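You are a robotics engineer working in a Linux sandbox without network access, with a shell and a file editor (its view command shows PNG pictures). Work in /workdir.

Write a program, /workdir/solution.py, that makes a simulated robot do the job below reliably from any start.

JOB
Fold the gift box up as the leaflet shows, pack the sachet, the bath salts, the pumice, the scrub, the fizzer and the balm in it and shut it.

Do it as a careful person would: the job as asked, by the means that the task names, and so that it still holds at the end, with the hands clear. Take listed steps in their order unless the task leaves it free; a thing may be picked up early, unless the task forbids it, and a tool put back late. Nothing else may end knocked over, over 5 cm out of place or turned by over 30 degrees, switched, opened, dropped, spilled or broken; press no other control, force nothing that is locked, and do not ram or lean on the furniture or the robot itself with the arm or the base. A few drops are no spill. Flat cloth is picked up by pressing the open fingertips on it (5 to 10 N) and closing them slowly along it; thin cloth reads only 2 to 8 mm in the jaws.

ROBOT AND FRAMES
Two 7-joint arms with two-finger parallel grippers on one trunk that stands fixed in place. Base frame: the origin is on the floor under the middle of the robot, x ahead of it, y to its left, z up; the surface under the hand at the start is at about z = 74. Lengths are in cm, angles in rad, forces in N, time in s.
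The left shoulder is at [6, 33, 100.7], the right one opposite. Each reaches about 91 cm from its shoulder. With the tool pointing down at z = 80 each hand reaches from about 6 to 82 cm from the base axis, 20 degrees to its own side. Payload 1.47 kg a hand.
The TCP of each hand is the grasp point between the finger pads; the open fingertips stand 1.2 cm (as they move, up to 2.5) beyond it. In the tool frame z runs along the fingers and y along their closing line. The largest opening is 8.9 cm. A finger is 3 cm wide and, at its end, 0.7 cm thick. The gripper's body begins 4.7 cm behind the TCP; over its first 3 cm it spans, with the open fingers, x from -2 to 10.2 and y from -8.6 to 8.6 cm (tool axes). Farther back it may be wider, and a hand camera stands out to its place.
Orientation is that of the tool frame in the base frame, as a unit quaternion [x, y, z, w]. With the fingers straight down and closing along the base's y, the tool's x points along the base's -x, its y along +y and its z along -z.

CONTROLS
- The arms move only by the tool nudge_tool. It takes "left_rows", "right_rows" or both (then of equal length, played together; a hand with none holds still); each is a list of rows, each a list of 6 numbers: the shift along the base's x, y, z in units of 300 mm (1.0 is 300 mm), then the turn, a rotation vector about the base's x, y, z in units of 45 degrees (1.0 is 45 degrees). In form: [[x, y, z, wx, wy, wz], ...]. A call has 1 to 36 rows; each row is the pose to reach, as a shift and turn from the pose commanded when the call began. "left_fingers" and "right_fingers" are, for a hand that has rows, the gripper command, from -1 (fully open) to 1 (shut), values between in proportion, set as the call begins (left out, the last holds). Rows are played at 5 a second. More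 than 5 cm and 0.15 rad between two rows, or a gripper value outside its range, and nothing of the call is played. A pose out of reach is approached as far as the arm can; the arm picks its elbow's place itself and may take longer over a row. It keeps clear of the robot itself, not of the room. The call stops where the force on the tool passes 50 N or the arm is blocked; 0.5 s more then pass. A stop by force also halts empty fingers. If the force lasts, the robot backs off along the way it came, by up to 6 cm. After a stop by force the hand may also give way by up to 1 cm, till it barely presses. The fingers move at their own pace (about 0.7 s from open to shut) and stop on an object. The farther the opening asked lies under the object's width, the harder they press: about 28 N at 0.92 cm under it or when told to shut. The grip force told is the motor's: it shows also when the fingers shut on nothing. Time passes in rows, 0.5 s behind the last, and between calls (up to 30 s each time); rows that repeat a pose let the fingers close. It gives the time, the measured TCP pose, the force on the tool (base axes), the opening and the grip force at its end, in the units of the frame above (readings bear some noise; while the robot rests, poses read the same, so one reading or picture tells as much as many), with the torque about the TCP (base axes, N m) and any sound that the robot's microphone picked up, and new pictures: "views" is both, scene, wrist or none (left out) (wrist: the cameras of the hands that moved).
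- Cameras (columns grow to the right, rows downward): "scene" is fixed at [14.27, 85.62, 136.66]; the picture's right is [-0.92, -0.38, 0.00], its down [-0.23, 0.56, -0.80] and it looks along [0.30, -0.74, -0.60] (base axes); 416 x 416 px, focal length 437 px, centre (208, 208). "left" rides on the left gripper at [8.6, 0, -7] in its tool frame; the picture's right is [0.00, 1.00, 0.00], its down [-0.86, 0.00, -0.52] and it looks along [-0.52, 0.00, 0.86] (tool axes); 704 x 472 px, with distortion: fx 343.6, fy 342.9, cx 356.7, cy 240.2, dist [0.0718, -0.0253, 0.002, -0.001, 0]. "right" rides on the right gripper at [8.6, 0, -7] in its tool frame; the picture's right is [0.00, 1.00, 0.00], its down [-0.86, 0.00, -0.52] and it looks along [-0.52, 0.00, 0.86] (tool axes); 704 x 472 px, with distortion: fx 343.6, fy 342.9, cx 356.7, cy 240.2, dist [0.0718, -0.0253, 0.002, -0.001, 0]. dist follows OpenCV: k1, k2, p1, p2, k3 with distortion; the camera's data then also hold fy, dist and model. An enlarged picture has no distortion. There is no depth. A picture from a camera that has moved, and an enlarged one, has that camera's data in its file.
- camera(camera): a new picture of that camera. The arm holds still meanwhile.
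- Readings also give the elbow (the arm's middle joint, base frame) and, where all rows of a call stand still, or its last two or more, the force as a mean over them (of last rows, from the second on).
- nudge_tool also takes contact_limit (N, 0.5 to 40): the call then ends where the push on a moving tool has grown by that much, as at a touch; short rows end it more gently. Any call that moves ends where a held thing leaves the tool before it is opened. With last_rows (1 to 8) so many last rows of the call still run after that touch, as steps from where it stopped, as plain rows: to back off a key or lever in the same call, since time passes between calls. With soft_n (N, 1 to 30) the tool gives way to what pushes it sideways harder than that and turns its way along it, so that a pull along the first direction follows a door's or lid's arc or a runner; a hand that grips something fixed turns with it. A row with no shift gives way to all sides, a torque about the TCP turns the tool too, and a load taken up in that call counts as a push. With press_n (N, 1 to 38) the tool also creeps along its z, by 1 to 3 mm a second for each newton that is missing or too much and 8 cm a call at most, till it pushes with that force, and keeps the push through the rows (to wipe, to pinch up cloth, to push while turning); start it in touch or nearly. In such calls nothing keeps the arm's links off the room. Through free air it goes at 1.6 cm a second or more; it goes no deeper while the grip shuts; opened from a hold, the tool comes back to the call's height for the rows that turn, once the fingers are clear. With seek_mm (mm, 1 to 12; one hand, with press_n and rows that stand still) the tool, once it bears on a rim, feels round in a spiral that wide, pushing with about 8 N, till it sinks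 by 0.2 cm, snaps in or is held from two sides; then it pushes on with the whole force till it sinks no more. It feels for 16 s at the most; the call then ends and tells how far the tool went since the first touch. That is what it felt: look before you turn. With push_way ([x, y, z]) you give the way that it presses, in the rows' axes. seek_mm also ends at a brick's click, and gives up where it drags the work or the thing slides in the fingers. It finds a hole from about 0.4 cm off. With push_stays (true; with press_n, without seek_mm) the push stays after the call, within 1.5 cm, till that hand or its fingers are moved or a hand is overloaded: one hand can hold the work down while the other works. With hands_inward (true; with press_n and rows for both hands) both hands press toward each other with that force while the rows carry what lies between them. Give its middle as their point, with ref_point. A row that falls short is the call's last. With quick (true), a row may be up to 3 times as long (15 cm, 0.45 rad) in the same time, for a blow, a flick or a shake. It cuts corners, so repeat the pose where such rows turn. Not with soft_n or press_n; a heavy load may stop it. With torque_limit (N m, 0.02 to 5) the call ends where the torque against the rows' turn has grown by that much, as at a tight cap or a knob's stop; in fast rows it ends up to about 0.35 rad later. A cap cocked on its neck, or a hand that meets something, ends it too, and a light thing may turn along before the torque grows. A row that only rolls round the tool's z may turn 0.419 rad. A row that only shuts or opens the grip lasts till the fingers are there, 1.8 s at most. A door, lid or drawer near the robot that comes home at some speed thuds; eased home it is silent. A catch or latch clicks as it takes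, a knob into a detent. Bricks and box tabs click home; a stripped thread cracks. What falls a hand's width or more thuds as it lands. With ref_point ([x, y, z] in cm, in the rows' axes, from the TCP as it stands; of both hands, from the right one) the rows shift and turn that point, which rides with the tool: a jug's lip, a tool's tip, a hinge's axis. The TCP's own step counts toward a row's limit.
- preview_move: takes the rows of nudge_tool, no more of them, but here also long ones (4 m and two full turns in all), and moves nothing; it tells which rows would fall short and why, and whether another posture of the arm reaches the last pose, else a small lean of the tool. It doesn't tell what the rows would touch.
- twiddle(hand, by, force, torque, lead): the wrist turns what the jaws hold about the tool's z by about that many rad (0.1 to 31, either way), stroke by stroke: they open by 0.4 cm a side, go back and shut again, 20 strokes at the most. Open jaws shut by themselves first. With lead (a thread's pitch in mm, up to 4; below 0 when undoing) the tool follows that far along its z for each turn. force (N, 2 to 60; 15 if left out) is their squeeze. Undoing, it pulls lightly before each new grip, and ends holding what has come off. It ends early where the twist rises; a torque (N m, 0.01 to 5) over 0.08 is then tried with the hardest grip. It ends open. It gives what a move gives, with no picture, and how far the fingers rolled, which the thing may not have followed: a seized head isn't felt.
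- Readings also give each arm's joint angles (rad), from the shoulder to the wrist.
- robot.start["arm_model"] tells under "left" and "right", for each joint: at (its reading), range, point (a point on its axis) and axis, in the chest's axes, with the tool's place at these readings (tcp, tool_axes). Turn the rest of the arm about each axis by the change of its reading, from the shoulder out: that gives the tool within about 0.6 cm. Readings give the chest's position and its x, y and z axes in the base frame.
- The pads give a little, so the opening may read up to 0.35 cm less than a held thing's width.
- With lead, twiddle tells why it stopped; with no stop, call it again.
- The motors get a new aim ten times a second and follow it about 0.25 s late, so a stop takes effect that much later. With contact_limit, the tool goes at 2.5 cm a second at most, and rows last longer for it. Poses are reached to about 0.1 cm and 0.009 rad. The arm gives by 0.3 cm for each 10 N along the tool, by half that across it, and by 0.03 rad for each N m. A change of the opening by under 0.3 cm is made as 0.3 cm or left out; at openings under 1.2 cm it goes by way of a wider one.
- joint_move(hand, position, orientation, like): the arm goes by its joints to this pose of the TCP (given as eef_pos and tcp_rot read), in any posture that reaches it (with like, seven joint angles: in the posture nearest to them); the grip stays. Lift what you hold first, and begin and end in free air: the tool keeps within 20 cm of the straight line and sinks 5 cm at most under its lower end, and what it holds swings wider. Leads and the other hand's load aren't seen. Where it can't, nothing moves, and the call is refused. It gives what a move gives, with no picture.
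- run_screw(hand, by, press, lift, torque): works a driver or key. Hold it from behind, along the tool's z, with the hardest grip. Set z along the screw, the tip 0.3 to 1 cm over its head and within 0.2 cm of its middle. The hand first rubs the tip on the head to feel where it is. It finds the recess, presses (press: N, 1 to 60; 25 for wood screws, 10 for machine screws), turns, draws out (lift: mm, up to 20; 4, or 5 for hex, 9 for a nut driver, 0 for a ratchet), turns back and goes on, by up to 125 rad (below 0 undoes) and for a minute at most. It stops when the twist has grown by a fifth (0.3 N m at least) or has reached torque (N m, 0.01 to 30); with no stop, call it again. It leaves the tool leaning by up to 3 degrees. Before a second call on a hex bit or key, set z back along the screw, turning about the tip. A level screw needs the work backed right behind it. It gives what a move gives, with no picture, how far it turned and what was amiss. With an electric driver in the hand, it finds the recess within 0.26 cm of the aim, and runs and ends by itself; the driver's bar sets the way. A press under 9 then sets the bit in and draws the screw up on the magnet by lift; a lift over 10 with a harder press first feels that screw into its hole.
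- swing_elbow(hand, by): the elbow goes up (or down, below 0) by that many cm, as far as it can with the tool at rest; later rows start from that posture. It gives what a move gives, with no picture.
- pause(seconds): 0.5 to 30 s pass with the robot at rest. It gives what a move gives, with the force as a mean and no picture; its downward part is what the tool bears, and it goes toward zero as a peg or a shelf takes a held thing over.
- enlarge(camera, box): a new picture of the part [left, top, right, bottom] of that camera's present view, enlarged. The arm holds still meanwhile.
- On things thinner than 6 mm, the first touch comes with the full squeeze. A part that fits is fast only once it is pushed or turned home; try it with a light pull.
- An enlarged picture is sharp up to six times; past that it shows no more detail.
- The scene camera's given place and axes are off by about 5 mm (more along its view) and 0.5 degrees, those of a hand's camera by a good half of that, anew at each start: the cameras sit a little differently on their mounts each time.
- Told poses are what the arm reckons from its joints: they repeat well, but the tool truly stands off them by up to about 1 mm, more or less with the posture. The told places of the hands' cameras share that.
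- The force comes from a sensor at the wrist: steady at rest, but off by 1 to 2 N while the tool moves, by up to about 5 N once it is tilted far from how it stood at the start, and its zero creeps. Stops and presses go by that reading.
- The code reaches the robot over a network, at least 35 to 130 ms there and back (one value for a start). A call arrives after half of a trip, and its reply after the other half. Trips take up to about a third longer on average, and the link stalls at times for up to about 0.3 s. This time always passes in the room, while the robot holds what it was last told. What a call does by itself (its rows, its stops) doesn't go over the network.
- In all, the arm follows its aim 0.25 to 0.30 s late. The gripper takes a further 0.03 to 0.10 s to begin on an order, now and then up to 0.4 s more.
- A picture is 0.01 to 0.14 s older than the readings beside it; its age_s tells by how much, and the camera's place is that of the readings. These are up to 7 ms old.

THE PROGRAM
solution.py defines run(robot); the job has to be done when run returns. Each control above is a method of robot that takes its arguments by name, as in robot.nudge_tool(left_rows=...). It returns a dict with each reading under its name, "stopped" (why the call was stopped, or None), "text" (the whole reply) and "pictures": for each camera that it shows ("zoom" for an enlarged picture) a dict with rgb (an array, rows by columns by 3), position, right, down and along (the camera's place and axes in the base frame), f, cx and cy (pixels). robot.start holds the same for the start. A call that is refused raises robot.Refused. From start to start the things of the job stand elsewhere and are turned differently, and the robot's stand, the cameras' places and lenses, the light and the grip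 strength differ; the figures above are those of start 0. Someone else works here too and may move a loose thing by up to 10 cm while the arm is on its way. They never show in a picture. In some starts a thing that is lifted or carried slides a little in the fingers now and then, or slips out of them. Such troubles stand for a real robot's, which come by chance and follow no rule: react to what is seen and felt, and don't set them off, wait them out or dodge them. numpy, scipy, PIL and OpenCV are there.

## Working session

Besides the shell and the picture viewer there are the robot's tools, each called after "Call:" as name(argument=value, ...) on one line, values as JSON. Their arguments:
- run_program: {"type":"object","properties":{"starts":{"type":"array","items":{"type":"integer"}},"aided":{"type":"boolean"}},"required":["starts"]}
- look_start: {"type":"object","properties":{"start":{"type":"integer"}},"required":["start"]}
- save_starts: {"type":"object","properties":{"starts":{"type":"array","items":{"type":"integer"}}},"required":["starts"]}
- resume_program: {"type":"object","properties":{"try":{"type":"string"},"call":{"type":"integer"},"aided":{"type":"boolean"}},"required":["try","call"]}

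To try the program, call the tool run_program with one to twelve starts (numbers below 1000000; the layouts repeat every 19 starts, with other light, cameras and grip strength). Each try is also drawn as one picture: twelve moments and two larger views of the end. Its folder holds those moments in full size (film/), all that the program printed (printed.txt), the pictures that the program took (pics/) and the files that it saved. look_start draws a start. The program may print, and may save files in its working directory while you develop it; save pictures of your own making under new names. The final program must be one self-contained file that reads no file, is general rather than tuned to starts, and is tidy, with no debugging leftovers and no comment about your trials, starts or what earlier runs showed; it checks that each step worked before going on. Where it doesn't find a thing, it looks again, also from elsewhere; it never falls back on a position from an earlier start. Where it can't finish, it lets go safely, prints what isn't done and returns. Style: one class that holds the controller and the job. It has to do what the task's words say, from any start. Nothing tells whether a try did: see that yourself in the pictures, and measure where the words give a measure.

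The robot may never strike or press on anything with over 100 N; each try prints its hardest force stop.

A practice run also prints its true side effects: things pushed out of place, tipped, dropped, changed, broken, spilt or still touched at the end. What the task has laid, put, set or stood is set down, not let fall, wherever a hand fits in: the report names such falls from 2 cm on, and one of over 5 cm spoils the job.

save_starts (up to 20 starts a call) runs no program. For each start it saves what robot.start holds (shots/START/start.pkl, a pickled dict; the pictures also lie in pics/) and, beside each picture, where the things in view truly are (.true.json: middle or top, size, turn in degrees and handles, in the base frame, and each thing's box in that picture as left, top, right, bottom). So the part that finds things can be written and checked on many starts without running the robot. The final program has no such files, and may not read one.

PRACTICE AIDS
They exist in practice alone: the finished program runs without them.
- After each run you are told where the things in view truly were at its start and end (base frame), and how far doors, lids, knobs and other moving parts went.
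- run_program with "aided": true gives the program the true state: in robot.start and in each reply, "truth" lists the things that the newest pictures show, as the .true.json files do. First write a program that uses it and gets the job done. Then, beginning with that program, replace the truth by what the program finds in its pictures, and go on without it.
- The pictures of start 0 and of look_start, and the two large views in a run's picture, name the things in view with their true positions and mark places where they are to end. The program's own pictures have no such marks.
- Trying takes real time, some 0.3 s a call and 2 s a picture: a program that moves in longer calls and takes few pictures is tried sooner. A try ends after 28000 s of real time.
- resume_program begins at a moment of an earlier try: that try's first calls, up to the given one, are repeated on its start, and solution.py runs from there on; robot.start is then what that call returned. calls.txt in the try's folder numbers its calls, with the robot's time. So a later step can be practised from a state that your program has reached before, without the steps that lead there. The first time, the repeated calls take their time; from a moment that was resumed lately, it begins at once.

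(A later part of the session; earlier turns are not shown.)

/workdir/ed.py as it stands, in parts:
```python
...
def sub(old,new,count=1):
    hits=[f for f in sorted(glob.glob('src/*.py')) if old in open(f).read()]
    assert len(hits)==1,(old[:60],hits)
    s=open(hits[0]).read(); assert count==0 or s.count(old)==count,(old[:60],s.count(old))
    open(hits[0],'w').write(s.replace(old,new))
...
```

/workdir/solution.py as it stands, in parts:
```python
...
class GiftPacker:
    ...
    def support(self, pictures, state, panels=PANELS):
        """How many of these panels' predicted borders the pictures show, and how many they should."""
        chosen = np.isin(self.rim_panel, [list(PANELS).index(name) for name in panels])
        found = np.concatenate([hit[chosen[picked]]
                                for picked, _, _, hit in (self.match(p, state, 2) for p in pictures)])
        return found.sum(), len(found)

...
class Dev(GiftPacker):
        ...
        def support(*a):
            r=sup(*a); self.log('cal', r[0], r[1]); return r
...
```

```bash
cd /workdir && cat src/c_see.py
```

```text
    # The card as the cameras see it

    def frames(self, state):
        """For each panel, the rotation and shift that take it from the flat blank to the base frame."""
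        frames = {}
        for name, (parent, point, (u, v), _) in PANELS.items():
            if parent is None:
                frames[name] = yawed(state['yaw']), vec(state['x'], state['y'], TABLE)
            else:
                (rot, shift), fold = frames[parent], turn((v, -u, 0), state[name])
                pivot = vec(*point, CARD / 2)
                frames[name] = rot @ fold, shift + rot @ (pivot - fold @ pivot)
        return frames

    @staticmethod
    def eye(picture, state):
        """Place and axes of a picture's camera, corrected for how it sits on its mount."""
        axes = np.column_stack([picture['right'], picture['down'], picture['along']])
        error = vec(*(state.get((picture['camera'], i), 0) for i in range(6)))
        return picture['position'] + axes @ error[:3], axes @ turn(error[3:], 1)

    def project(self, picture, state, points):
        """Base-frame points as directions (x / z, y / z) from the camera."""
        place, axes = self.eye(picture, state)
        seen = (points - place) @ axes
        return seen[..., :2] / np.maximum(seen[..., 2:], 1e-3)

    @staticmethod
    def sample(picture, image, rays):
        """The image's values in a two-dimensional array of directions; nan outside the picture."""
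        x, y = np.moveaxis(np.clip(rays, -1.4, 1.4), -1, 0)
        k1, k2, p1, p2, k3 = picture.get('dist', np.zeros(5))
        r = x * x + y * y
        gain = 1 + r * (k1 + r * (k2 + r * k3))
        u = picture['cx'] + picture['f'] * (x * gain + 2 * p1 * x * y + p2 * (r + 2 * x * x))
        v = picture['cy'] + picture.get('fy', picture['f']) * (y * gain + p1 * (r + 2 * y * y) + 2 * p2 * x * y)
        return cv2.remap(image, np.float32(u - 0.5), np.float32(v - 0.5), cv2.INTER_LINEAR,
                         borderValue=(math.nan,) * 3)

    def prepared(self, picture, camera):
        """The picture with measures of greenness added, and the hand's own fingers blanked out."""
        rgb = cv2.GaussianBlur(np.float32(picture['rgb']), (0, 0), 0.8)
        picture = {key: np.asarray(value) for key, value in picture.items() if value is not None}
        picture['camera'] = camera
        if camera in SHOULDER:
            picture['position'] = picture['position'] - self.bias[camera]
            (place, rot), opening = self.pose_of(camera), self.reading[camera + '_opening']
            half, end = opening / 2, tips(opening)[2] + 0.2
            for side in (-1, 1):
                corners = vec(*((x, side * y, z) for x in (-1.8, 1.8) for y, z in (
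                    (half - 0.3, end), (half + 1.1, end), (half + 2.2, -1.5), (half - 0.6, -4.5), (half + 4.5, -4.5))))
                rays = self.project(picture, {}, place + corners @ rot.T)
                pixels = rays * picture['f'] + (picture['cx'], picture['cy'])
                cv2.fillConvexPoly(rgb, cv2.convexHull(np.int32(pixels)), (math.nan,) * 3)
        red, green, blue = cv2.split(rgb)
        return {**picture, 'rgb': rgb, 'contrast': green - red,
                'green': np.minimum(green - red, 2 * (green - blue) + 4) / (green + red + 12)}

    def first_hit(self, picture, state, frames, rays):
        """Depth of the card along each direction, and whether a green face is met there, not a cut edge."""
        place, axes = self.eye(picture, state)
        ways = np.column_stack([rays, np.ones(len(rays))]) @ axes.T
        depth, face = np.full(len(rays), np.inf), np.zeros(len(rays), bool)
        for name, (rot, shift) in frames.items():
            normals, limits = self.bounds[name]
            rate = ways @ (rot @ normals.T)
            room = limits - normals @ (rot.T @ (place - shift))
            crossing = room / np.where(abs(rate) < 1e-9, 1e-9, rate)
            entry = np.where(rate < 0, crossing, -np.inf)
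            first = entry.max(1)
            hit = (first < np.where(rate < 0, np.inf, crossing).min(1)) & (first > 0) & (first < depth)
            depth[hit], face[hit] = first[hit], ~self.cut[name][entry.argmax(1)[hit]]
        return depth, face

    def rims(self, frames, picked=slice(None), ahead=0.0):
        """Base-frame points on the panels' outlines."""
        index = self.rim_panel[picked]
        rots, shifts = (np.array(part)[index] for part in zip(*frames.values()))
        return np.einsum('nij,nj->ni', rots, self.rim[picked] + ahead * self.rim_way[picked]) + shifts

    def match(self, picture, state, radius):
        """Find the borders of green that the model predicts, each within `radius` pixels along its normal.

        Gives the outline points in view, their normals, where the borders were seen, and which were found.
        """
        frames, pixel = self.frames(state), 1 / picture['f']
        place, axes = self.eye(picture, state)
        points = self.rims(frames)
        rays = self.project(picture, state, points)
        normals = (self.project(picture, state, self.rims(frames, ahead=0.1)) - rays)[:, ::-1] * (1, -1)
        normals /= np.linalg.norm(normals, axis=1, keepdims=True) + 1e-12
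        picked = np.flatnonzero(np.isfinite(self.sample(picture, picture['green'], rays[None])[0]))
        points, rays, normals = points[picked], rays[picked], normals[picked]
        depth = (points - place) @ axes[:, 2]
        (_, ahead), (_, behind), (front, just_ahead), (rear, just_behind) = (
            self.first_hit(picture, state, frames, rays + normals * pixel * step) for step in (2, -2, 0.2, -0.2))
        shown = (ahead != behind) & (ahead == just_ahead) & (behind == just_behind)
        shown &= abs(np.minimum(front, rear) - depth) < 0.4
        picked, rays, normals = picked[shown], rays[shown], (normals * np.where(ahead, 1, -1)[:, None])[shown]
        if not len(picked):
            return picked, normals, rays, np.zeros(0, bool)
        steps = np.arange(-radius - 2, radius + 2.1, 0.5)
        grid = rays[:, None] + normals[:, None] * steps[:, None] * pixel
        green, contrast = (self.sample(picture, picture[key], grid) for key in ('green', 'contrast'))
        inner, outer = green[:, 8:], green[:, :-8]
        slope = np.nan_to_num(contrast[:, 5:-3] - contrast[:, 3:-5]).clip(0)
        slope *= (inner > 0.1) & (outer < 0.45 * inner)
        best = (slope * np.exp(-(steps[4:-4] / radius) ** 2)).argmax(1)
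        weight = slope ** 3 * (abs(np.arange(slope.shape[1]) - best[:, None]) <= 3)
        offset = weight @ steps[4:-4] / (weight.sum(1) + 1e-9)
        return picked, normals, rays + normals * offset[:, None] * pixel, slope.max(1) > 2.5

    def fit(self, pictures, state, spreads, radii=(12, 8, 5, 3, 3)):
        """Refine the state's entries named in `spreads` (how far each may be off) against the pictures."""
        state, keys = dict(state), list(spreads)
        spread, guess = vec(*spreads.values()), vec(*(state.setdefault(key, 0.0) for key in keys))
        for radius in radii:
            found = [[part[hit] for part in parts]
                     for *parts, hit in (self.match(picture, state, radius) for picture in pictures)]

            def misses(values):
                trial = {**state, **dict(zip(keys, values))}
                frames = self.frames(trial)
                return np.concatenate([
                    ((self.project(picture, trial, self.rims(frames, picked)) - seen) * normals).sum(1)
                    * picture['f'] for picture, (picked, normals, seen) in zip(pictures, found)])

            values = vec(*(state[key] for key in keys))
            miss = misses(values)
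            slopes = np.column_stack([(misses(values + step) - miss) / 0.01 for step in 0.01 * np.eye(len(keys))])
            change = np.zeros(len(keys))
            for scale in (radius, radius / 2, radius / 3, radius / 4):
                weighted = slopes.T * 0.1 / (1 + ((miss + slopes @ change) / scale) ** 2) ** 2
                change = np.linalg.solve(weighted @ slopes + np.diag(spread ** -2.0),
                                         (guess - values) / spread ** 2 - weighted @ miss)
            state.update(zip(keys, values + change))
        return state

    def support(self, pictures, state, panels=PANELS):
        """How many of these panels' predicted borders the pictures show, and how many they should."""
        chosen = np.isin(self.rim_panel, [list(PANELS).index(name) for name in panels])
        found = np.concatenate([hit[chosen[picked]]
                                for picked, _, _, hit in (self.match(p, state, 2) for p in pictures)])
        return found.sum(), len(found)

    def search(self, pictures, state, span, step, yaws):
        """The place, within `span` of the state's, where the most of the card falls on green."""
        frames = self.frames({**state, 'x': 0, 'y': 0, 'yaw': 0})
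        points = self.rims(frames, np.flatnonzero(self.rim[:, 2] > 0)[::4])
        offsets = np.arange(-span, span + 0.01, step)
        places = vec(*((state['x'] + dx, state['y'] + dy, 0) for dx in offsets for dy in offsets))
        scores = np.zeros((len(yaws), len(places)))
        for picture in pictures:
            votes = cv2.blur(np.nan_to_num(np.sign(picture['green'] - 0.1)), (5, 5))
            for row, yaw in zip(scores, yaws):
                rays = self.project(picture, state, places[:, None] + points @ yawed(yaw).T)
                row += np.nan_to_num(self.sample(picture, votes, rays)).mean(1)
        i, j = np.unravel_index(scores.argmax(), scores.shape)
        return {**state, 'x': places[j, 0], 'y': places[j, 1], 'yaw': yaws[i]}

    def build_model(self):
        """Each panel as a convex solid, and points along the outlines of both its faces."""
        self.bounds, self.cut, rim, ways, owners = {}, {}, [], [], []
        for index, (name, (_, _, _, outline)) in enumerate(PANELS.items()):
            corners = vec(*outline)
            creases = [(vec(*point), vec(*way)) for other, (parent, point, way, _) in PANELS.items()
                       if parent and name in (other, parent)]
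            normals, limits, cut = [(0, 0, 1), (0, 0, -1)], [CARD, 0], [False, False]
            for a, b in zip(corners, np.roll(corners, -1, 0)):
                length = np.linalg.norm(b - a)
                way = (b - a) / length
                normal = vec(way[1], -way[0])
                normal *= np.sign(normal @ (a - corners.mean(0)))
                crease = any(max(abs((a - point) @ out), abs((b - point) @ out)) < 0.1 for point, out in creases)
                normals.append((*normal, 0))
                limits.append(normal @ a + 0.1 * crease)
                cut.append(not crease)
                for along in np.arange(0.4, length - 0.3, 0.7):
                    rim += [(*(a + way * along + normal * 0.1 * crease), z) for z in (0, CARD)]
                    ways += [(*way, 0)] * 2
                    owners += [index] * 2
            self.bounds[name], self.cut[name] = (vec(*normals), vec(*limits)), np.array(cut)
        self.rim, self.rim_way, self.rim_panel = vec(*rim), vec(*ways), np.array(owners)
```

```bash
cd /workdir && cat src/d_fold.py; cat final.py
```

```text
    # Finding the box and room for it

    def shoot(self, camera):
        return self.prepared(self.call('camera', camera=camera)['pictures'][camera], camera)

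    def best_fit(self, pictures, starts, guesses):
        """The fit that the pictures bear out best, and the share of its borders that they show."""
        fits = []
        for start in starts:
            for guess in guesses:
                state = {**start, **guess}
                spreads = {name: 2.5 for name in PANELS if abs(state[name]) > 4}
                spreads.update(dict.fromkeys(guess, 15), x=1.0, y=1.0, yaw=3.0)
                state = self.fit(pictures, state, spreads, (16, 12, 8, 5, 3, 3))
                fits.append((state, *self.support(pictures, state)))
        state, found, shown = max(fits, key=lambda fit: 3 * fit[1] - fit[2])
        return state, found / max(shown, 20)

    def look(self, hand, guesses=({},)):
        """Update the box from a picture of one hand; tells whether it shows the box about where it was."""
        state, share = self.best_fit([self.shoot(hand)], [self.box], guesses)
        if share > 0.6:
            self.box = state
        return share > 0.6

    def inspect(self, guesses=({},)):
        """Look at the box with each hand that is free, and search round about if it isn't where it was."""
        hands = [hand for hand in SHOULDER if hand not in self.busy]
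        self.box.update(guesses[0])
        for _ in range(3):
            for hand in hands:
                self.park(hand)
            pictures = [self.shoot(hand) for hand in hands]
            state, share = self.best_fit(pictures, [self.box], guesses)
            if share < 0.65:
                found = self.find(pictures + [self.shoot('scene')], self.box, 15, self.box['yaw'])
                state, share = self.best_fit(pictures, [self.box, found], guesses)
            moved = self.misplaced((state['x'], state['y']), state['yaw'])
            if share > 0.25:
                self.box = state
            if share > 0.45 and not moved:
                return
        if share <= 0.25:
            raise RuntimeError('the box is not in sight')

    def find(self, pictures, state, span, heading):
        state = self.search(pictures, state, span, 2.5, heading + np.arange(-45, 46, 9.0))
        return self.search(pictures, state, 3, 1, state['yaw'] + np.arange(-9, 10, 3.0))

    def locate_blank(self, pictures):
        """Search the whole table for the flat blank, any way round."""
        starts = [self.find(pictures, {**self.box, 'x': 50, 'y': 10}, 35, heading) for heading in (-90, 0, 90, 180)]
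        self.box, share = self.best_fit(pictures, starts, [{}])
        if share <= 0.45:
            self.box.update(x=np.clip(self.box['x'], 35, 65), y=np.clip(self.box['y'], 0, 30))
        return share > 0.45

    def map_table(self, pictures):
        """Mark the bare table on a 1 cm grid: what some picture shows as the blank or as the wood round it.

        Parts of the floor can look like wood, so the table's near edge is judged by whole rows of the grid.
        """
        free, strips = np.zeros(GRID.shape[:2], bool), []
        for picture in pictures:
            rays = self.project(picture, self.box, GRID)
            red, green, blue = np.moveaxis(self.sample(picture, picture['rgb'], rays), -1, 0)
            depth, _ = self.first_hit(picture, self.box, self.frames(self.box), rays.reshape(-1, 2))
            outside = cv2.distanceTransform(np.uint8(np.isinf(depth).reshape(red.shape)), cv2.DIST_L2, 3)
            yellow, warmth = green - blue, (green - blue) / (red + green + blue + 30)
            beside = (outside > 1) & (outside < 4) & (red > 70)
            if beside.sum() > 40:
                free |= (outside <= 1) | (warmth > 0.6 * np.percentile(warmth[beside], 60)) & (red > green - 3)
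                strips.append(np.where(outside > 1, yellow / np.percentile(yellow[beside], 60), 1)[:, 60:140])
        wood = np.ma.median(np.ma.masked_invalid(np.hstack(strips)), axis=1).filled(0) > 0.7
        self.table_edge = np.flatnonzero(~wood[:int(self.box['x'])]).max(initial=0) + 1
        free[:self.table_edge] = False
        self.free = cv2.morphologyEx(cv2.medianBlur(np.uint8(free), 3), cv2.MORPH_CLOSE, np.ones((1, 9), np.uint8))

    def spot(self, near, far, front, back):
        """Where the box, with this much room on each side, lies on bare table and both arms work best."""
        taken = cv2.boxFilter(np.float32(1 - self.free), -1, (front + back + 1, near + far + 1),
                              anchor=(front, near), normalize=False)
        places = GRID[..., :2]
        stretch = np.linalg.norm(places - SHOULDER['right'], axis=2) - 64
        cost = taken + 0.5 * np.linalg.norm(places - (43, 20), axis=2) + stretch.clip(0)
        return places.reshape(-1, 2)[cost.argmin()]

    def survey(self):
        """Find the blank and the bare table round it; where it doesn't show, look from other places."""
        pictures = [self.prepared(picture, camera) for camera, picture in self.robot.start['pictures'].items()]
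        self.locate_blank(pictures)
        self.unwind('left', self.viewing(2, 16, 50, downward(0)))
        self.swing_in_right()
        for _ in range(3):
            before, pictures = (self.box['x'], self.box['y']), [self.shoot('right')]
            for *view, opening in ((2, 16, 50, downward(0), OPEN), (6, 0, 50, downward(-20), 0),
                                   (max(-15, 40 - self.box['x']), 6, 48, downward(0), 0),
                                   (6, 12, 50, tool(30, 25, 210), OPEN)):
                self.move('left', [self.viewing(*view)], opening)
                pictures.append(self.shoot('left'))
            if self.locate_blank(pictures) and math.dist(before, (self.box['x'], self.box['y'])) < 5:
                return self.map_table(pictures)
        raise RuntimeError('the blank is not in sight')

    def misplaced(self, goal, yaw=0.0):
        return math.dist(goal, (self.box['x'], self.box['y'])) > 2.5 or abs(self.box['yaw'] - yaw) > 6

    def carried(self, point, goal, yaw, count):
        """The places and turns through which a point of the box passes as the box slides to the goal."""
        start = vec(self.box['x'], self.box['y'], 0)
        spins = ((t, yawed((yaw - self.box['yaw']) * t)) for t in np.arange(1, count + 1) / count)
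        return [(start + t * (vec(*goal, 0) - start) + spin @ (point - start), spin) for t, spin in spins]

    def pin_blank(self):
        self.steady_with_right(0, -10.5, 0, 12)
        self.hold('left', 0, 18, tool(0), 0, 12)

    def lay_blank(self, goal):
        """Slide the blank square under the fingertips of both hands, which aim beyond since the card lags."""
        self.pin_blank()
        rows, beyond = {}, goal + 0.1 * (goal - vec(self.box['x'], self.box['y']))
        for hand in SHOULDER:
            place, rot = self.pose_of(hand)
            start = place + rot @ tips()
            path = self.carried(start, beyond, -0.3 * self.box['yaw'], 32)
            rows[hand + '_rows'] = [[*((point - start) / 30).tolist(), 0, 0, 0] for point, _ in path + path[-1:] * 2]
        self.call('nudge_tool', **rows, press_n=12, push_way=[0, 0, -1])
        self.box.update(x=goal[0], y=goal[1], yaw=0.0)
        for hand in SHOULDER:
            self.lift_off(hand)
        self.inspect()

    def calibrate(self):
        """From touches and views of the flat blank, find the arms' errors in height and how their cameras sit."""
        self.pin_blank()
        for hand in SHOULDER:
            self.bias[hand][2] += self.where(hand)[2] - CARD - 0.9 * girth(self.aim[hand][1], (0, 0, 1))
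            self.lift_off(hand)
        pictures = []
        self.travel('left', self.viewing(2, 24, 40, downward(0)), 14)
        for hand, views in (('right', [(1, -9, 30, downward(40)), (-2, -6, 24, downward(85))]),
                            ('left', [(2, 10, 34, downward(0)), (0, 16, 24, tool(90))])):
            for view in views:
                self.travel(hand, self.viewing(*view), 14, OPEN)
                pictures.append(self.shoot(hand))
            self.park(hand)
            pictures.append(self.shoot(hand))
        spreads = {(hand, i): 0.3 for hand in SHOULDER for i in range(6)}
        state = self.fit(pictures, self.box, {**spreads, 'x': 1, 'y': 1, 'yaw': 3})
        if any(found < 0.5 * shown for found, shown in (self.support([picture], state) for picture in pictures)):
            raise RuntimeError('the pictures of the blank disagree')
        self.box = state

    # Folding

    def panel(self, name, **angles):
        """A panel's rotation and shift in the box frame, with some creases at other angles than now."""
        angles = {key.replace('_', ' '): angle for key, angle in angles.items()}
        rot, shift = self.frames({**self.box, **angles, 'x': 0, 'y': 0, 'yaw': 0})[name]
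        return rot, shift - (0, 0, TABLE)

    def steady_with_right(self, x, y, opening, force):
        """Hold the card with the right hand leant well out of the left one's way."""
        shoulder = self.local(vec(*SHOULDER['right'], TABLE))
        toward = -90 - self.box['yaw'] - np.clip(2.5 * (math.dist(shoulder[:2], (x, y)) - 72), 0, 25)
        self.hold('right', x, y, tool(toward + 180, 40, toward), opening, force)

    def catch_edge(self, hand, azimuth, crease, width, along, camera, top):
        """Hook a flat panel by its cut edge with one pad, and bend it up enough for a finger to get under it.

        The pad aims as far beyond the edge as it takes to push with about 16 N, since a stretched arm gives more.
        """
        out, rot = vec(cos(azimuth), sin(azimuth), 0), tool(camera, 3, azimuth)
        pad = fingertip(rot, out, OPEN)

        def pose(distance, z):
            return self.at(out * distance + along + (0, 0, z), rot, pad)

        def arc(z):
            return pose(edge - width + (1 - beyond / width) * math.sqrt(width ** 2 - z * z),
                        floor + z * (1 - 0.8 * z / width ** 2))

        self.approach(hand, out * (crease + width + 0.7) + along + (0, 0, 5), rot, pad, OPEN)
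        self.move(hand, [pose(crease + width + 0.6, 0.8)], step=1.5, hold=3)
        zero = self.force(hand)
        self.move(hand, [pose(crease + width + 0.6, 0.1)])
        self.press(hand, 5, hold=4)
        for distance in crease + width - vec(0.8, 1.1, 1.4, 1.7):
            self.press(hand, 5, [pose(distance, 0.1)], step=0.25, hold=2)
            push = (self.force(hand) - zero) @ out
            if push > 7:
                break
        edge, floor = self.where(hand, pad) @ out, self.where(hand, pad)[2]
        beyond = np.clip(16 * (edge - distance) / max(push, 7), 0.9, 1.7)
        self.aim[hand] = pose(distance, floor - 0.15)
        self.move(hand, [arc(z) for z in (0, 0, 0.1, 0.25, 0.5, 0.8, 1.1, 1.4)], hold=2)
        angles = np.arange(math.degrees(math.asin(1.4 / width)) + 5, top + 2, 5)
        self.move(hand, [arc(width * sin(angle)) for angle in angles], step=0.6, hold=12)
        z = width * sin(top)
        self.move(hand, [pose(self.where(hand, pad) @ out + 2, z + 0.5), pose(edge + 1, z + 1), pose(edge + 2, z + 3)])
        self.sync(hand)

    def fold_wall(self, k):
        """Catch a side wall by its edge, then push it over with the backs of the shut fingers.

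        Close to its shoulder the left arm keeps clear of a singular posture only with its elbow straight up.
        """
        wall, out = SIDE[k] + ' wall', vec(k, 0, 0)
        ears = [f'{SIDE[k]} {end} ear' for end in ('front', 'back')]
        self.outcomes = [{wall: angle, **dict.fromkeys(ears, bent)} for angle, bent in ((85, -20), (60, 0), (30, 0))]
        self.steady_with_right(-4.5 * k, -3, 0, 35)
        if self.box[wall] < 18:
            if k == NEAR and self.box['x'] < 54:
                self.travel('left', self.at((-10.7, -3, 11.5), tool(90, 3, 180)), 14, OPEN)
                with contextlib.suppress(self.robot.Refused):
                    self.unwind('left', self.aim['left'], self.reading['left_joint angles'][1::2])
            self.catch_edge('left', 90 - 90 * k, 9.65, 4.82, vec(0, -3, 0), 90, 65)
            self.look('left', guesses=[{wall: angle} for angle in (30, 15, 0)])
            if self.box[wall] < 18:
                raise RuntimeError(f'the edge of the {wall} slipped off the pad')
        rot = self.eased('left', (15 * k, -3, 0), tool(90))
        face = fingertip(rot, -out, back=True)

        def pose(x, z):
            return self.at((k * x, -3, z), rot, face)

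        def arc(angle, radius=3.8):
            return pose(9.65 + radius * cos(angle) + 0.15 * sin(angle), 0.15 + radius * sin(angle) - 0.15 * cos(angle))

        self.press('right', 26, push_stays=True)
        self.travel('left', pose(15.4, 6), 10, opening=0)
        rising = [pose(10.4 + 4.82 * cos(a), 4.82 * sin(a) - 2 + a / 100) for a in range(30, 96, 5)]
        over = [arc(a) for a in (*range(100, 131, 5), *range(134, 160, 4), 160)]
        self.move('left', [pose(15.4, 0.6)] + rising + over)
        self.wait(8)
        self.move('left', [arc(a) for a in range(140, 89, -10)] + [pose(12, 4), pose(12, 9)])
        self.lift_off('right')
        self.inspect(self.outcomes)

    def fold_ear(self, k, end):
        """Sweep an ear inward with the shut fingers; the back ears fall to the left hand.

        They lean so as to push it low down: a higher push would tip its wall in and wedge it on the flat card.
        """
        ear, wall = f'{SIDE[k]} {end} ear', SIDE[k] + ' wall'
        hand, e = ('left', 1) if end == 'back' else ('right', -1)
        self.outcomes = [{ear: angle, wall: self.box[wall]} for angle in (87, 110, 60, 30, 0)]
        if end == 'back' and 'right' not in self.busy:
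            self.steady_with_right(0, -6, 5, 22)
        if end == 'front':
            self.steady_with_left()
        rot = self.eased(hand, (11.5 * k, 9 * e, 0), tool(-60 * e * (k == FAR), 45, 90 * e))

        def point(angle, gap=0.0):
            normal = vec(k * cos(angle), e * sin(angle), 0)
            hinge = vec(k * (9.85 + 2 * cos(min(self.box[wall], 90))), 7.8 * e,
                        np.interp(angle, (5, 75), (0.9, 2)) + girth(rot, (0, 0, 1)))
            return hinge + 4.3 * vec(-k * sin(angle), e * cos(angle), 0) + normal * (girth(rot, normal) + 0.15 + gap)

        def sweep(*angles, **options):
            return self.move(hand, [self.at(point(angle), rot) for angle in np.linspace(*angles)], **options)

        first = min(self.box[ear], 5) - 5
        self.approach(hand, point(first, 1.6) + (0, 0, 8), rot, tips(), 0)
        self.move(hand, [self.at(point(first, 1.6), rot)], hold=2)
        if sweep(first, 75, 12, contact_limit=4):
            raise RuntimeError('it has wedged on the flat card')
        sweep(85, 148, 7)
        self.wait(7)
        sweep(140, 60, 5)
        self.inspect(self.outcomes)

    def steady_with_left(self):
        if 'right' in self.busy:
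            self.lift_off('right')
            self.park('right')
        if 'left' not in self.busy:
            self.hold('left', 0, 3, tool(90, 15, 90), 6, 25)

    def seat_ear(self, k):
        """Push a front ear down onto the base, which draws its wall upright."""
        wall = SIDE[k] + ' wall'
        rot = self.eased('right', (6 * k, -7.8, 0), tool(-60))
        self.steady_with_left()
        points = [vec(k * (9.65 + 4.65 * cos(a) - 3.6 * sin(a)), -7.8, 0.15 + 4.65 * sin(a) + 3.6 * cos(a))
                  for a in np.linspace(min(self.box[wall], 86) - 6, 94, 6)]
        self.travel('right', self.at(points[0], rot), 12, opening=0)
        self.move('right', [self.at(point, rot) for point in points], hold=6)
        self.inspect([{wall: 88}])

    def across_front(self, lean=0):
        """Right jaws across the front wall: leant out over it, and toward the robot if the box stands far off."""
        distance = math.dist(self.local(vec(*SHOULDER['right'], TABLE))[:2], (0, -6))
        return turn((1, 0, 0), lean) @ tool(0, np.clip(2.5 * (distance - 67), 0, 18), 180)

    def outer_pad(self, y, z, lean, opening):
        rot = self.across_front(lean)
        return self.at((0, y, z), rot, fingertip(rot, (0, -1, 0), opening))

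    def raise_front(self):
        """Swing the front panels up with the shut fingers, which unlike open ones don't give way."""
        rot = tool(0)
        if self.free_edge()[1] < 1.2:
            self.catch_edge('right', -90, 13.3, 5.05, vec(0, 0, 0), 0, 60)
            self.look('right', guesses=[dict(zip(FRONT, (0, a, a))) for a in (12, 20, 0)])
        reach, height = self.free_edge()
        if height < 1.2:
            raise RuntimeError('the edge of the inner wall slipped off the pad')
        back = fingertip(rot, (0, 1, 0), back=True)
        radius, first = math.hypot(reach, height) - 0.15, math.degrees(math.atan2(height, reach))
        self.travel('right', self.at((0, -19.6, 8), rot, back), 12, 0)
        self.move('right', [self.at(point, rot, back) for point in (
            (0, -19.4, 0.4),
            *((0, -8.45 - radius * cos(a), radius * sin(a) - 1.6) for a in np.linspace(max(first, 12), 80, 14)))])
        self.move('right', [self.outer_pad(-8.8, 7.8, 25, 0), self.outer_pad(-6.8, 7.5, 45, 0)], step=0.7, hold=10)
        self.move('right', [self.outer_pad(-14.2, 5.8, 45, 0)], step=1.5)

    def crease_top(self):
        """Push the front wall upright with the shut fingertips, and press the narrow wall top down onto the ears."""
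        def pose(y, z, lean):
            return self.at((0, y, z), self.across_front(lean))

        first = self.box['front wall'] - 20
        self.approach('right', (0, -14, 10), self.across_front(45), tips(), 0)
        self.move('right', [pose(-14, 5.2 * sin(first), 45)]
                  + [pose(-8.2 - 5.2 * cos(a), 0.05 + 5.2 * sin(a), 45) for a in np.linspace(first, 90, 7)]
                  + [pose(-7.85, 5.15, 30), pose(-7.6, 4.85, 15), pose(-7.5, 4.6, 0)], step=1)
        for y in (-7.5, -7.5, -7.15):
            self.press('right', 35, [pose(y, 4.6, 0)], hold=30)
        self.lift_off('right')

    def roll_front(self):
        """Keep the front wall upright with one pad while the other finger rolls the inner wall over the ears.

        That finger slides up close to the creases before it goes down, so that it bends the narrow wall top too.
        """
        if self.box['front wall'] < 40:
            self.raise_front()
        else:
            self.approach('right', (0, -16, 12), self.across_front(45), tips(), 5)
        self.move('right', [self.outer_pad(-16, 4, 45, 5)], 5, hold=3)
        self.move('right', [self.outer_pad(*pose, 5) for pose in ((-13, 3.4, 50), (-11, 3.8, 60), (-8.7, 4.2, 60))],
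                  step=0.7)
        for y, z, lean, opening in ((-8.65, 3.9, 50, 4.4), (-8.6, 3.85, 42, 3.6), (-8.6, 3.95, 32, 2.8),
                                    (-8.5, 3.9, 22, 2.3), (-8.45, 3.6, 18, 2.3), (-8.45, 3.2, 15, 2.3),
                                    (-8.45, 2.4, 8, 2.3), (-8.45, 1.5, 0, 2.3)):
            self.move('right', [self.outer_pad(y, z, lean, opening)], opening, step=0.5)
            if self.force('right')[2] > 22:
                raise RuntimeError('the inner wall has landed on an ear')

    def lock_front(self):
        """Fold the inner wall down, pinch it home against the front wall and press its tabs into the base.

        Its edge jams on the base short of home; rocking the pinch lifts it free again and again.
        """
        self.outcomes = [dict(zip(FRONT, angles)) for angles in (
            (90, 85, 95), (50, 55, 50), (52, 36, 68), (50, 50, 15), (45, 25, 10), (15, 20, 15))]
        self.steady_with_left()
        if 40 < self.box['front wall'] < 80 and self.box['inner wall'] > self.box['wall top'] + 12:
            self.crease_top()
        self.roll_front()
        self.move('right', [self.outer_pad(-8.4, 1.5, 0, 2)], 0, hold=4)
        force = 15
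        for _ in range(9):
            for lean in (8, -1):
                self.move('right', [self.outer_pad(-8.35, 1.5, lean, self.reading['right_opening'])], hold=2)
            if self.clicks < 2 and self.reading['right_opening'] < 1.05:
                self.press('right', force)
                force = min(force + 11, 36)
            if self.clicks >= 2:
                del self.outcomes[1:]
            if self.clicks >= 2 or self.where('right')[2] < 0.7:
                break
        if force > 15:
            self.press('right', 2, hold=8)
        self.jaws('right', 2.2)
        for hand in ('right', 'left'):
            self.lift_off(hand)
        self.inspect(self.outcomes)

    def free_edge(self):
        """How far the inner wall's cut edge lies in front of the base, and how high."""
        rot, shift = self.panel('inner wall')
        _, y, z = rot @ (0, -18.35, CARD / 2) + shift
        return -8.15 - y, z - CARD / 2

    def pinch_front(self):
        """Hold the box by its finished front wall."""
        if 'right' not in self.busy:
            self.approach('right', (0, -7.8, 9), self.across_front(), tips(), 3.2)
            self.move('right', [self.at((0, -7.8, 2.4), self.across_front())], step=1.5)
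            self.busy.add('right')
            if not 0.6 < self.jaws('right', 0) < 1.3:
                raise RuntimeError('the front wall is not in the jaws')

    def release_front(self):
        if 'right' in self.busy:
            self.jaws('right', 3)
            self.lift_off('right')

    def lift_lid(self):
        """Lift the lid by the cut edge of its flap, so that it keeps enough of a slant for the flap to be gripped."""
        self.outcomes = [dict(zip(LID, (0, lid, flap))) for lid in (22, 11, 0) for flap in (0, 25)]
        self.pinch_front()
        self.catch_edge('left', 90, 12.95, 19.35, vec(0, 0, 0), 0, 55)
        self.inspect(self.outcomes)

    def steer_lid(self, bent, relaxed):
        """Grip the flap; by it, take the back wall, the lid and the flap to the bent angles and ease them back."""
        def pose(angles, away=0):
            rot, shift = self.panel('flap', **dict(zip(LID, angles)))
            return self.at(rot @ (0, 30.3 + away, CARD / 2) + shift, pointing(-rot[:, 1], (1, 0, 0)))

        rest = [self.box[name] for name in LID]
        self.outcomes = [dict(zip(LID, angles)) for angles in np.linspace(relaxed, rest, 4)]
        rest[2] = max(rest[2], 45 - rest[0] - rest[1])
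        self.pinch_front()
        self.travel('left', pose(rest, 5), self.clearance('left'), 6)
        self.move('left', [pose(rest)])
        if self.jaws('left', 0) > 0.15:
            self.move('left', [pose(angles) for angles in np.linspace(rest, bent, 18)])
            self.wait(7)
            self.move('left', [pose(angles) for angles in np.linspace(bent, relaxed, 8)])
            rest = relaxed
        self.jaws('left', 3)
        self.move('left', [pose(rest, 5)])
        self.inspect(self.outcomes)

    def slide_box(self, goal, yaw):
        self.pinch_front()
        place, rot = self.aim['right']
        self.move('right', [(point, spin @ rot) for point, spin in self.carried(place, goal, yaw, 8)], step=1)
        self.box.update(x=goal[0], y=goal[1], yaw=yaw)
        self.inspect()

    def lid_guesses(self, name, angles):
        return [{name: angle, 'back wall': self.box['back wall'], 'lid': self.box['lid']} for angle in angles]

    def twist_wing(self, k):
        """Grip a wing from above and turn it about its crease."""
        wing = SIDE[k] + ' wing'

        def pose(angle, away=0):
            rot, shift = self.panel(wing, **{wing: angle})
            way = -rot @ (k * sin(20), cos(20), 0)
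            return self.at(rot @ (11.9 * k, 24.2, CARD / 2) + shift - way * away, pointing(way, rot[:, 0]))

        self.outcomes = self.lid_guesses(wing, (79, 55, 25, 0))
        self.pinch_front()
        first = self.box[wing]
        self.travel('left', pose(first, 6), self.clearance('left'), 5)
        self.move('left', [pose(first)])
        if self.jaws('left', 0) > 0.15:
            self.move('left', [pose(angle) for angle in np.linspace(first, 135, 22)])
            self.wait(7)
            self.move('left', [pose(angle) for angle in np.linspace(135, 85, 8)])
            first = 85
        self.jaws('left', 2.5)
        self.move('left', [pose(first, 9)])
        self.inspect(self.outcomes)

    def crease_wing(self, k):
        """Squeeze a half-folded wing flat onto the lid, so that it springs back to a little past square."""
        wing = SIDE[k] + ' wing'
        rot, shift = self.panel('lid')
        out, up, inside = k * rot[:, 0], rot[:, 1], rot[:, 2]

        def pose(roll, opening, away=0, slack=0.0):
            across, side = sin(roll) * out + cos(roll) * inside, cos(roll) * out - sin(roll) * inside
            way, width = -cos(30) * up - sin(30) * side, cos(30) * side - sin(30) * up
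            point = rot @ (7 * k, 25.4, 0) + shift + 1.6 * width + across * opening / 2 - way * away
            return self.at(point, pointing(way, k * width), tips(opening + slack))

        self.outcomes = self.lid_guesses(wing, (100, 80))
        self.pinch_front()
        self.travel('left', pose(45, 4.8, 7, 2.5), self.clearance('left'), 7.3)
        self.move('left', [pose(45, 4.8, 0, 2.5)], step=1.5)
        for roll, opening in ((42, 4.0), (33, 3.2), (22, 2.4), (14, 1.6)):
            self.move('left', [pose(roll, opening)], opening, hold=2)
        self.move('left', [pose(8, 0.6)], 0, hold=2)
        self.wait(5)
        self.move('left', [pose(25, 3.5)], 3.5)
        self.move('left', [pose(45, 4.8, 0, 2.5)], 7.3, hold=2)
        self.move('left', [pose(45, 4.8, 8, 2.5)])
        self.inspect(self.outcomes)
import glob
s=''.join(open(f).read() for f in sorted(glob.glob('src/[a-f]_*.py')))+'\n\ndef run(robot):\n    GiftPacker(robot).work()\n'
compile(s,'s','exec'); open('solution.py','w').write(s); print(len(s.splitlines()),'lines; long:',[i+1 for i,l in enumerate(s.splitlines()) if len(l)>120])
```

```bash
cd /workdir && for f in runs/0[5-9]*_start*/log.txt; do grep " cal " $f | awk -v f=$f '{r=$4/$5; s=s sprintf(" %.2f",r); if(r<0.66)b=1} END{if(b)print f, s}'; done; grep -h " cal " runs/0[5-9]*_start*/log.txt | wc -l
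```

```text
runs/093_start256/log.txt  0.42 0.42 0.68 0.68 0.89 0.89 0.98 0.77 0.93 0.99 1.00 0.97
runs/096_start410/log.txt  0.60 0.60 0.77 0.77 0.84 0.84 0.99 0.44 0.82 0.82 0.90 0.90 0.99 0.44 0.81 0.81 0.86 0.86 0.99 0.75 0.94 1.00 0.99 0.98
260
```

```bash
cd /workdir && python3 - <<'E'
from ed import *
sub("        if any(found < 0.5 * shown for found, shown in (self.support([picture], state) for picture in pictures)):\n",
    "        if sum(found < 0.5 * shown for found, shown in (self.support([picture], state) for picture in pictures)) > 1:\n")
E
python3 final.py; cp solution.py final_v2.py; python3 -m pyflakes solution.py 2>&1 | head; python3 -c "
for l in (14,9,12,13,15,17,18): print(l, 418+l)"
```

```text
1409 lines; long: []
python3.13: No module named pyflakes
14 432
9 427
12 430
13 431
15 433
17 435
18 436
```

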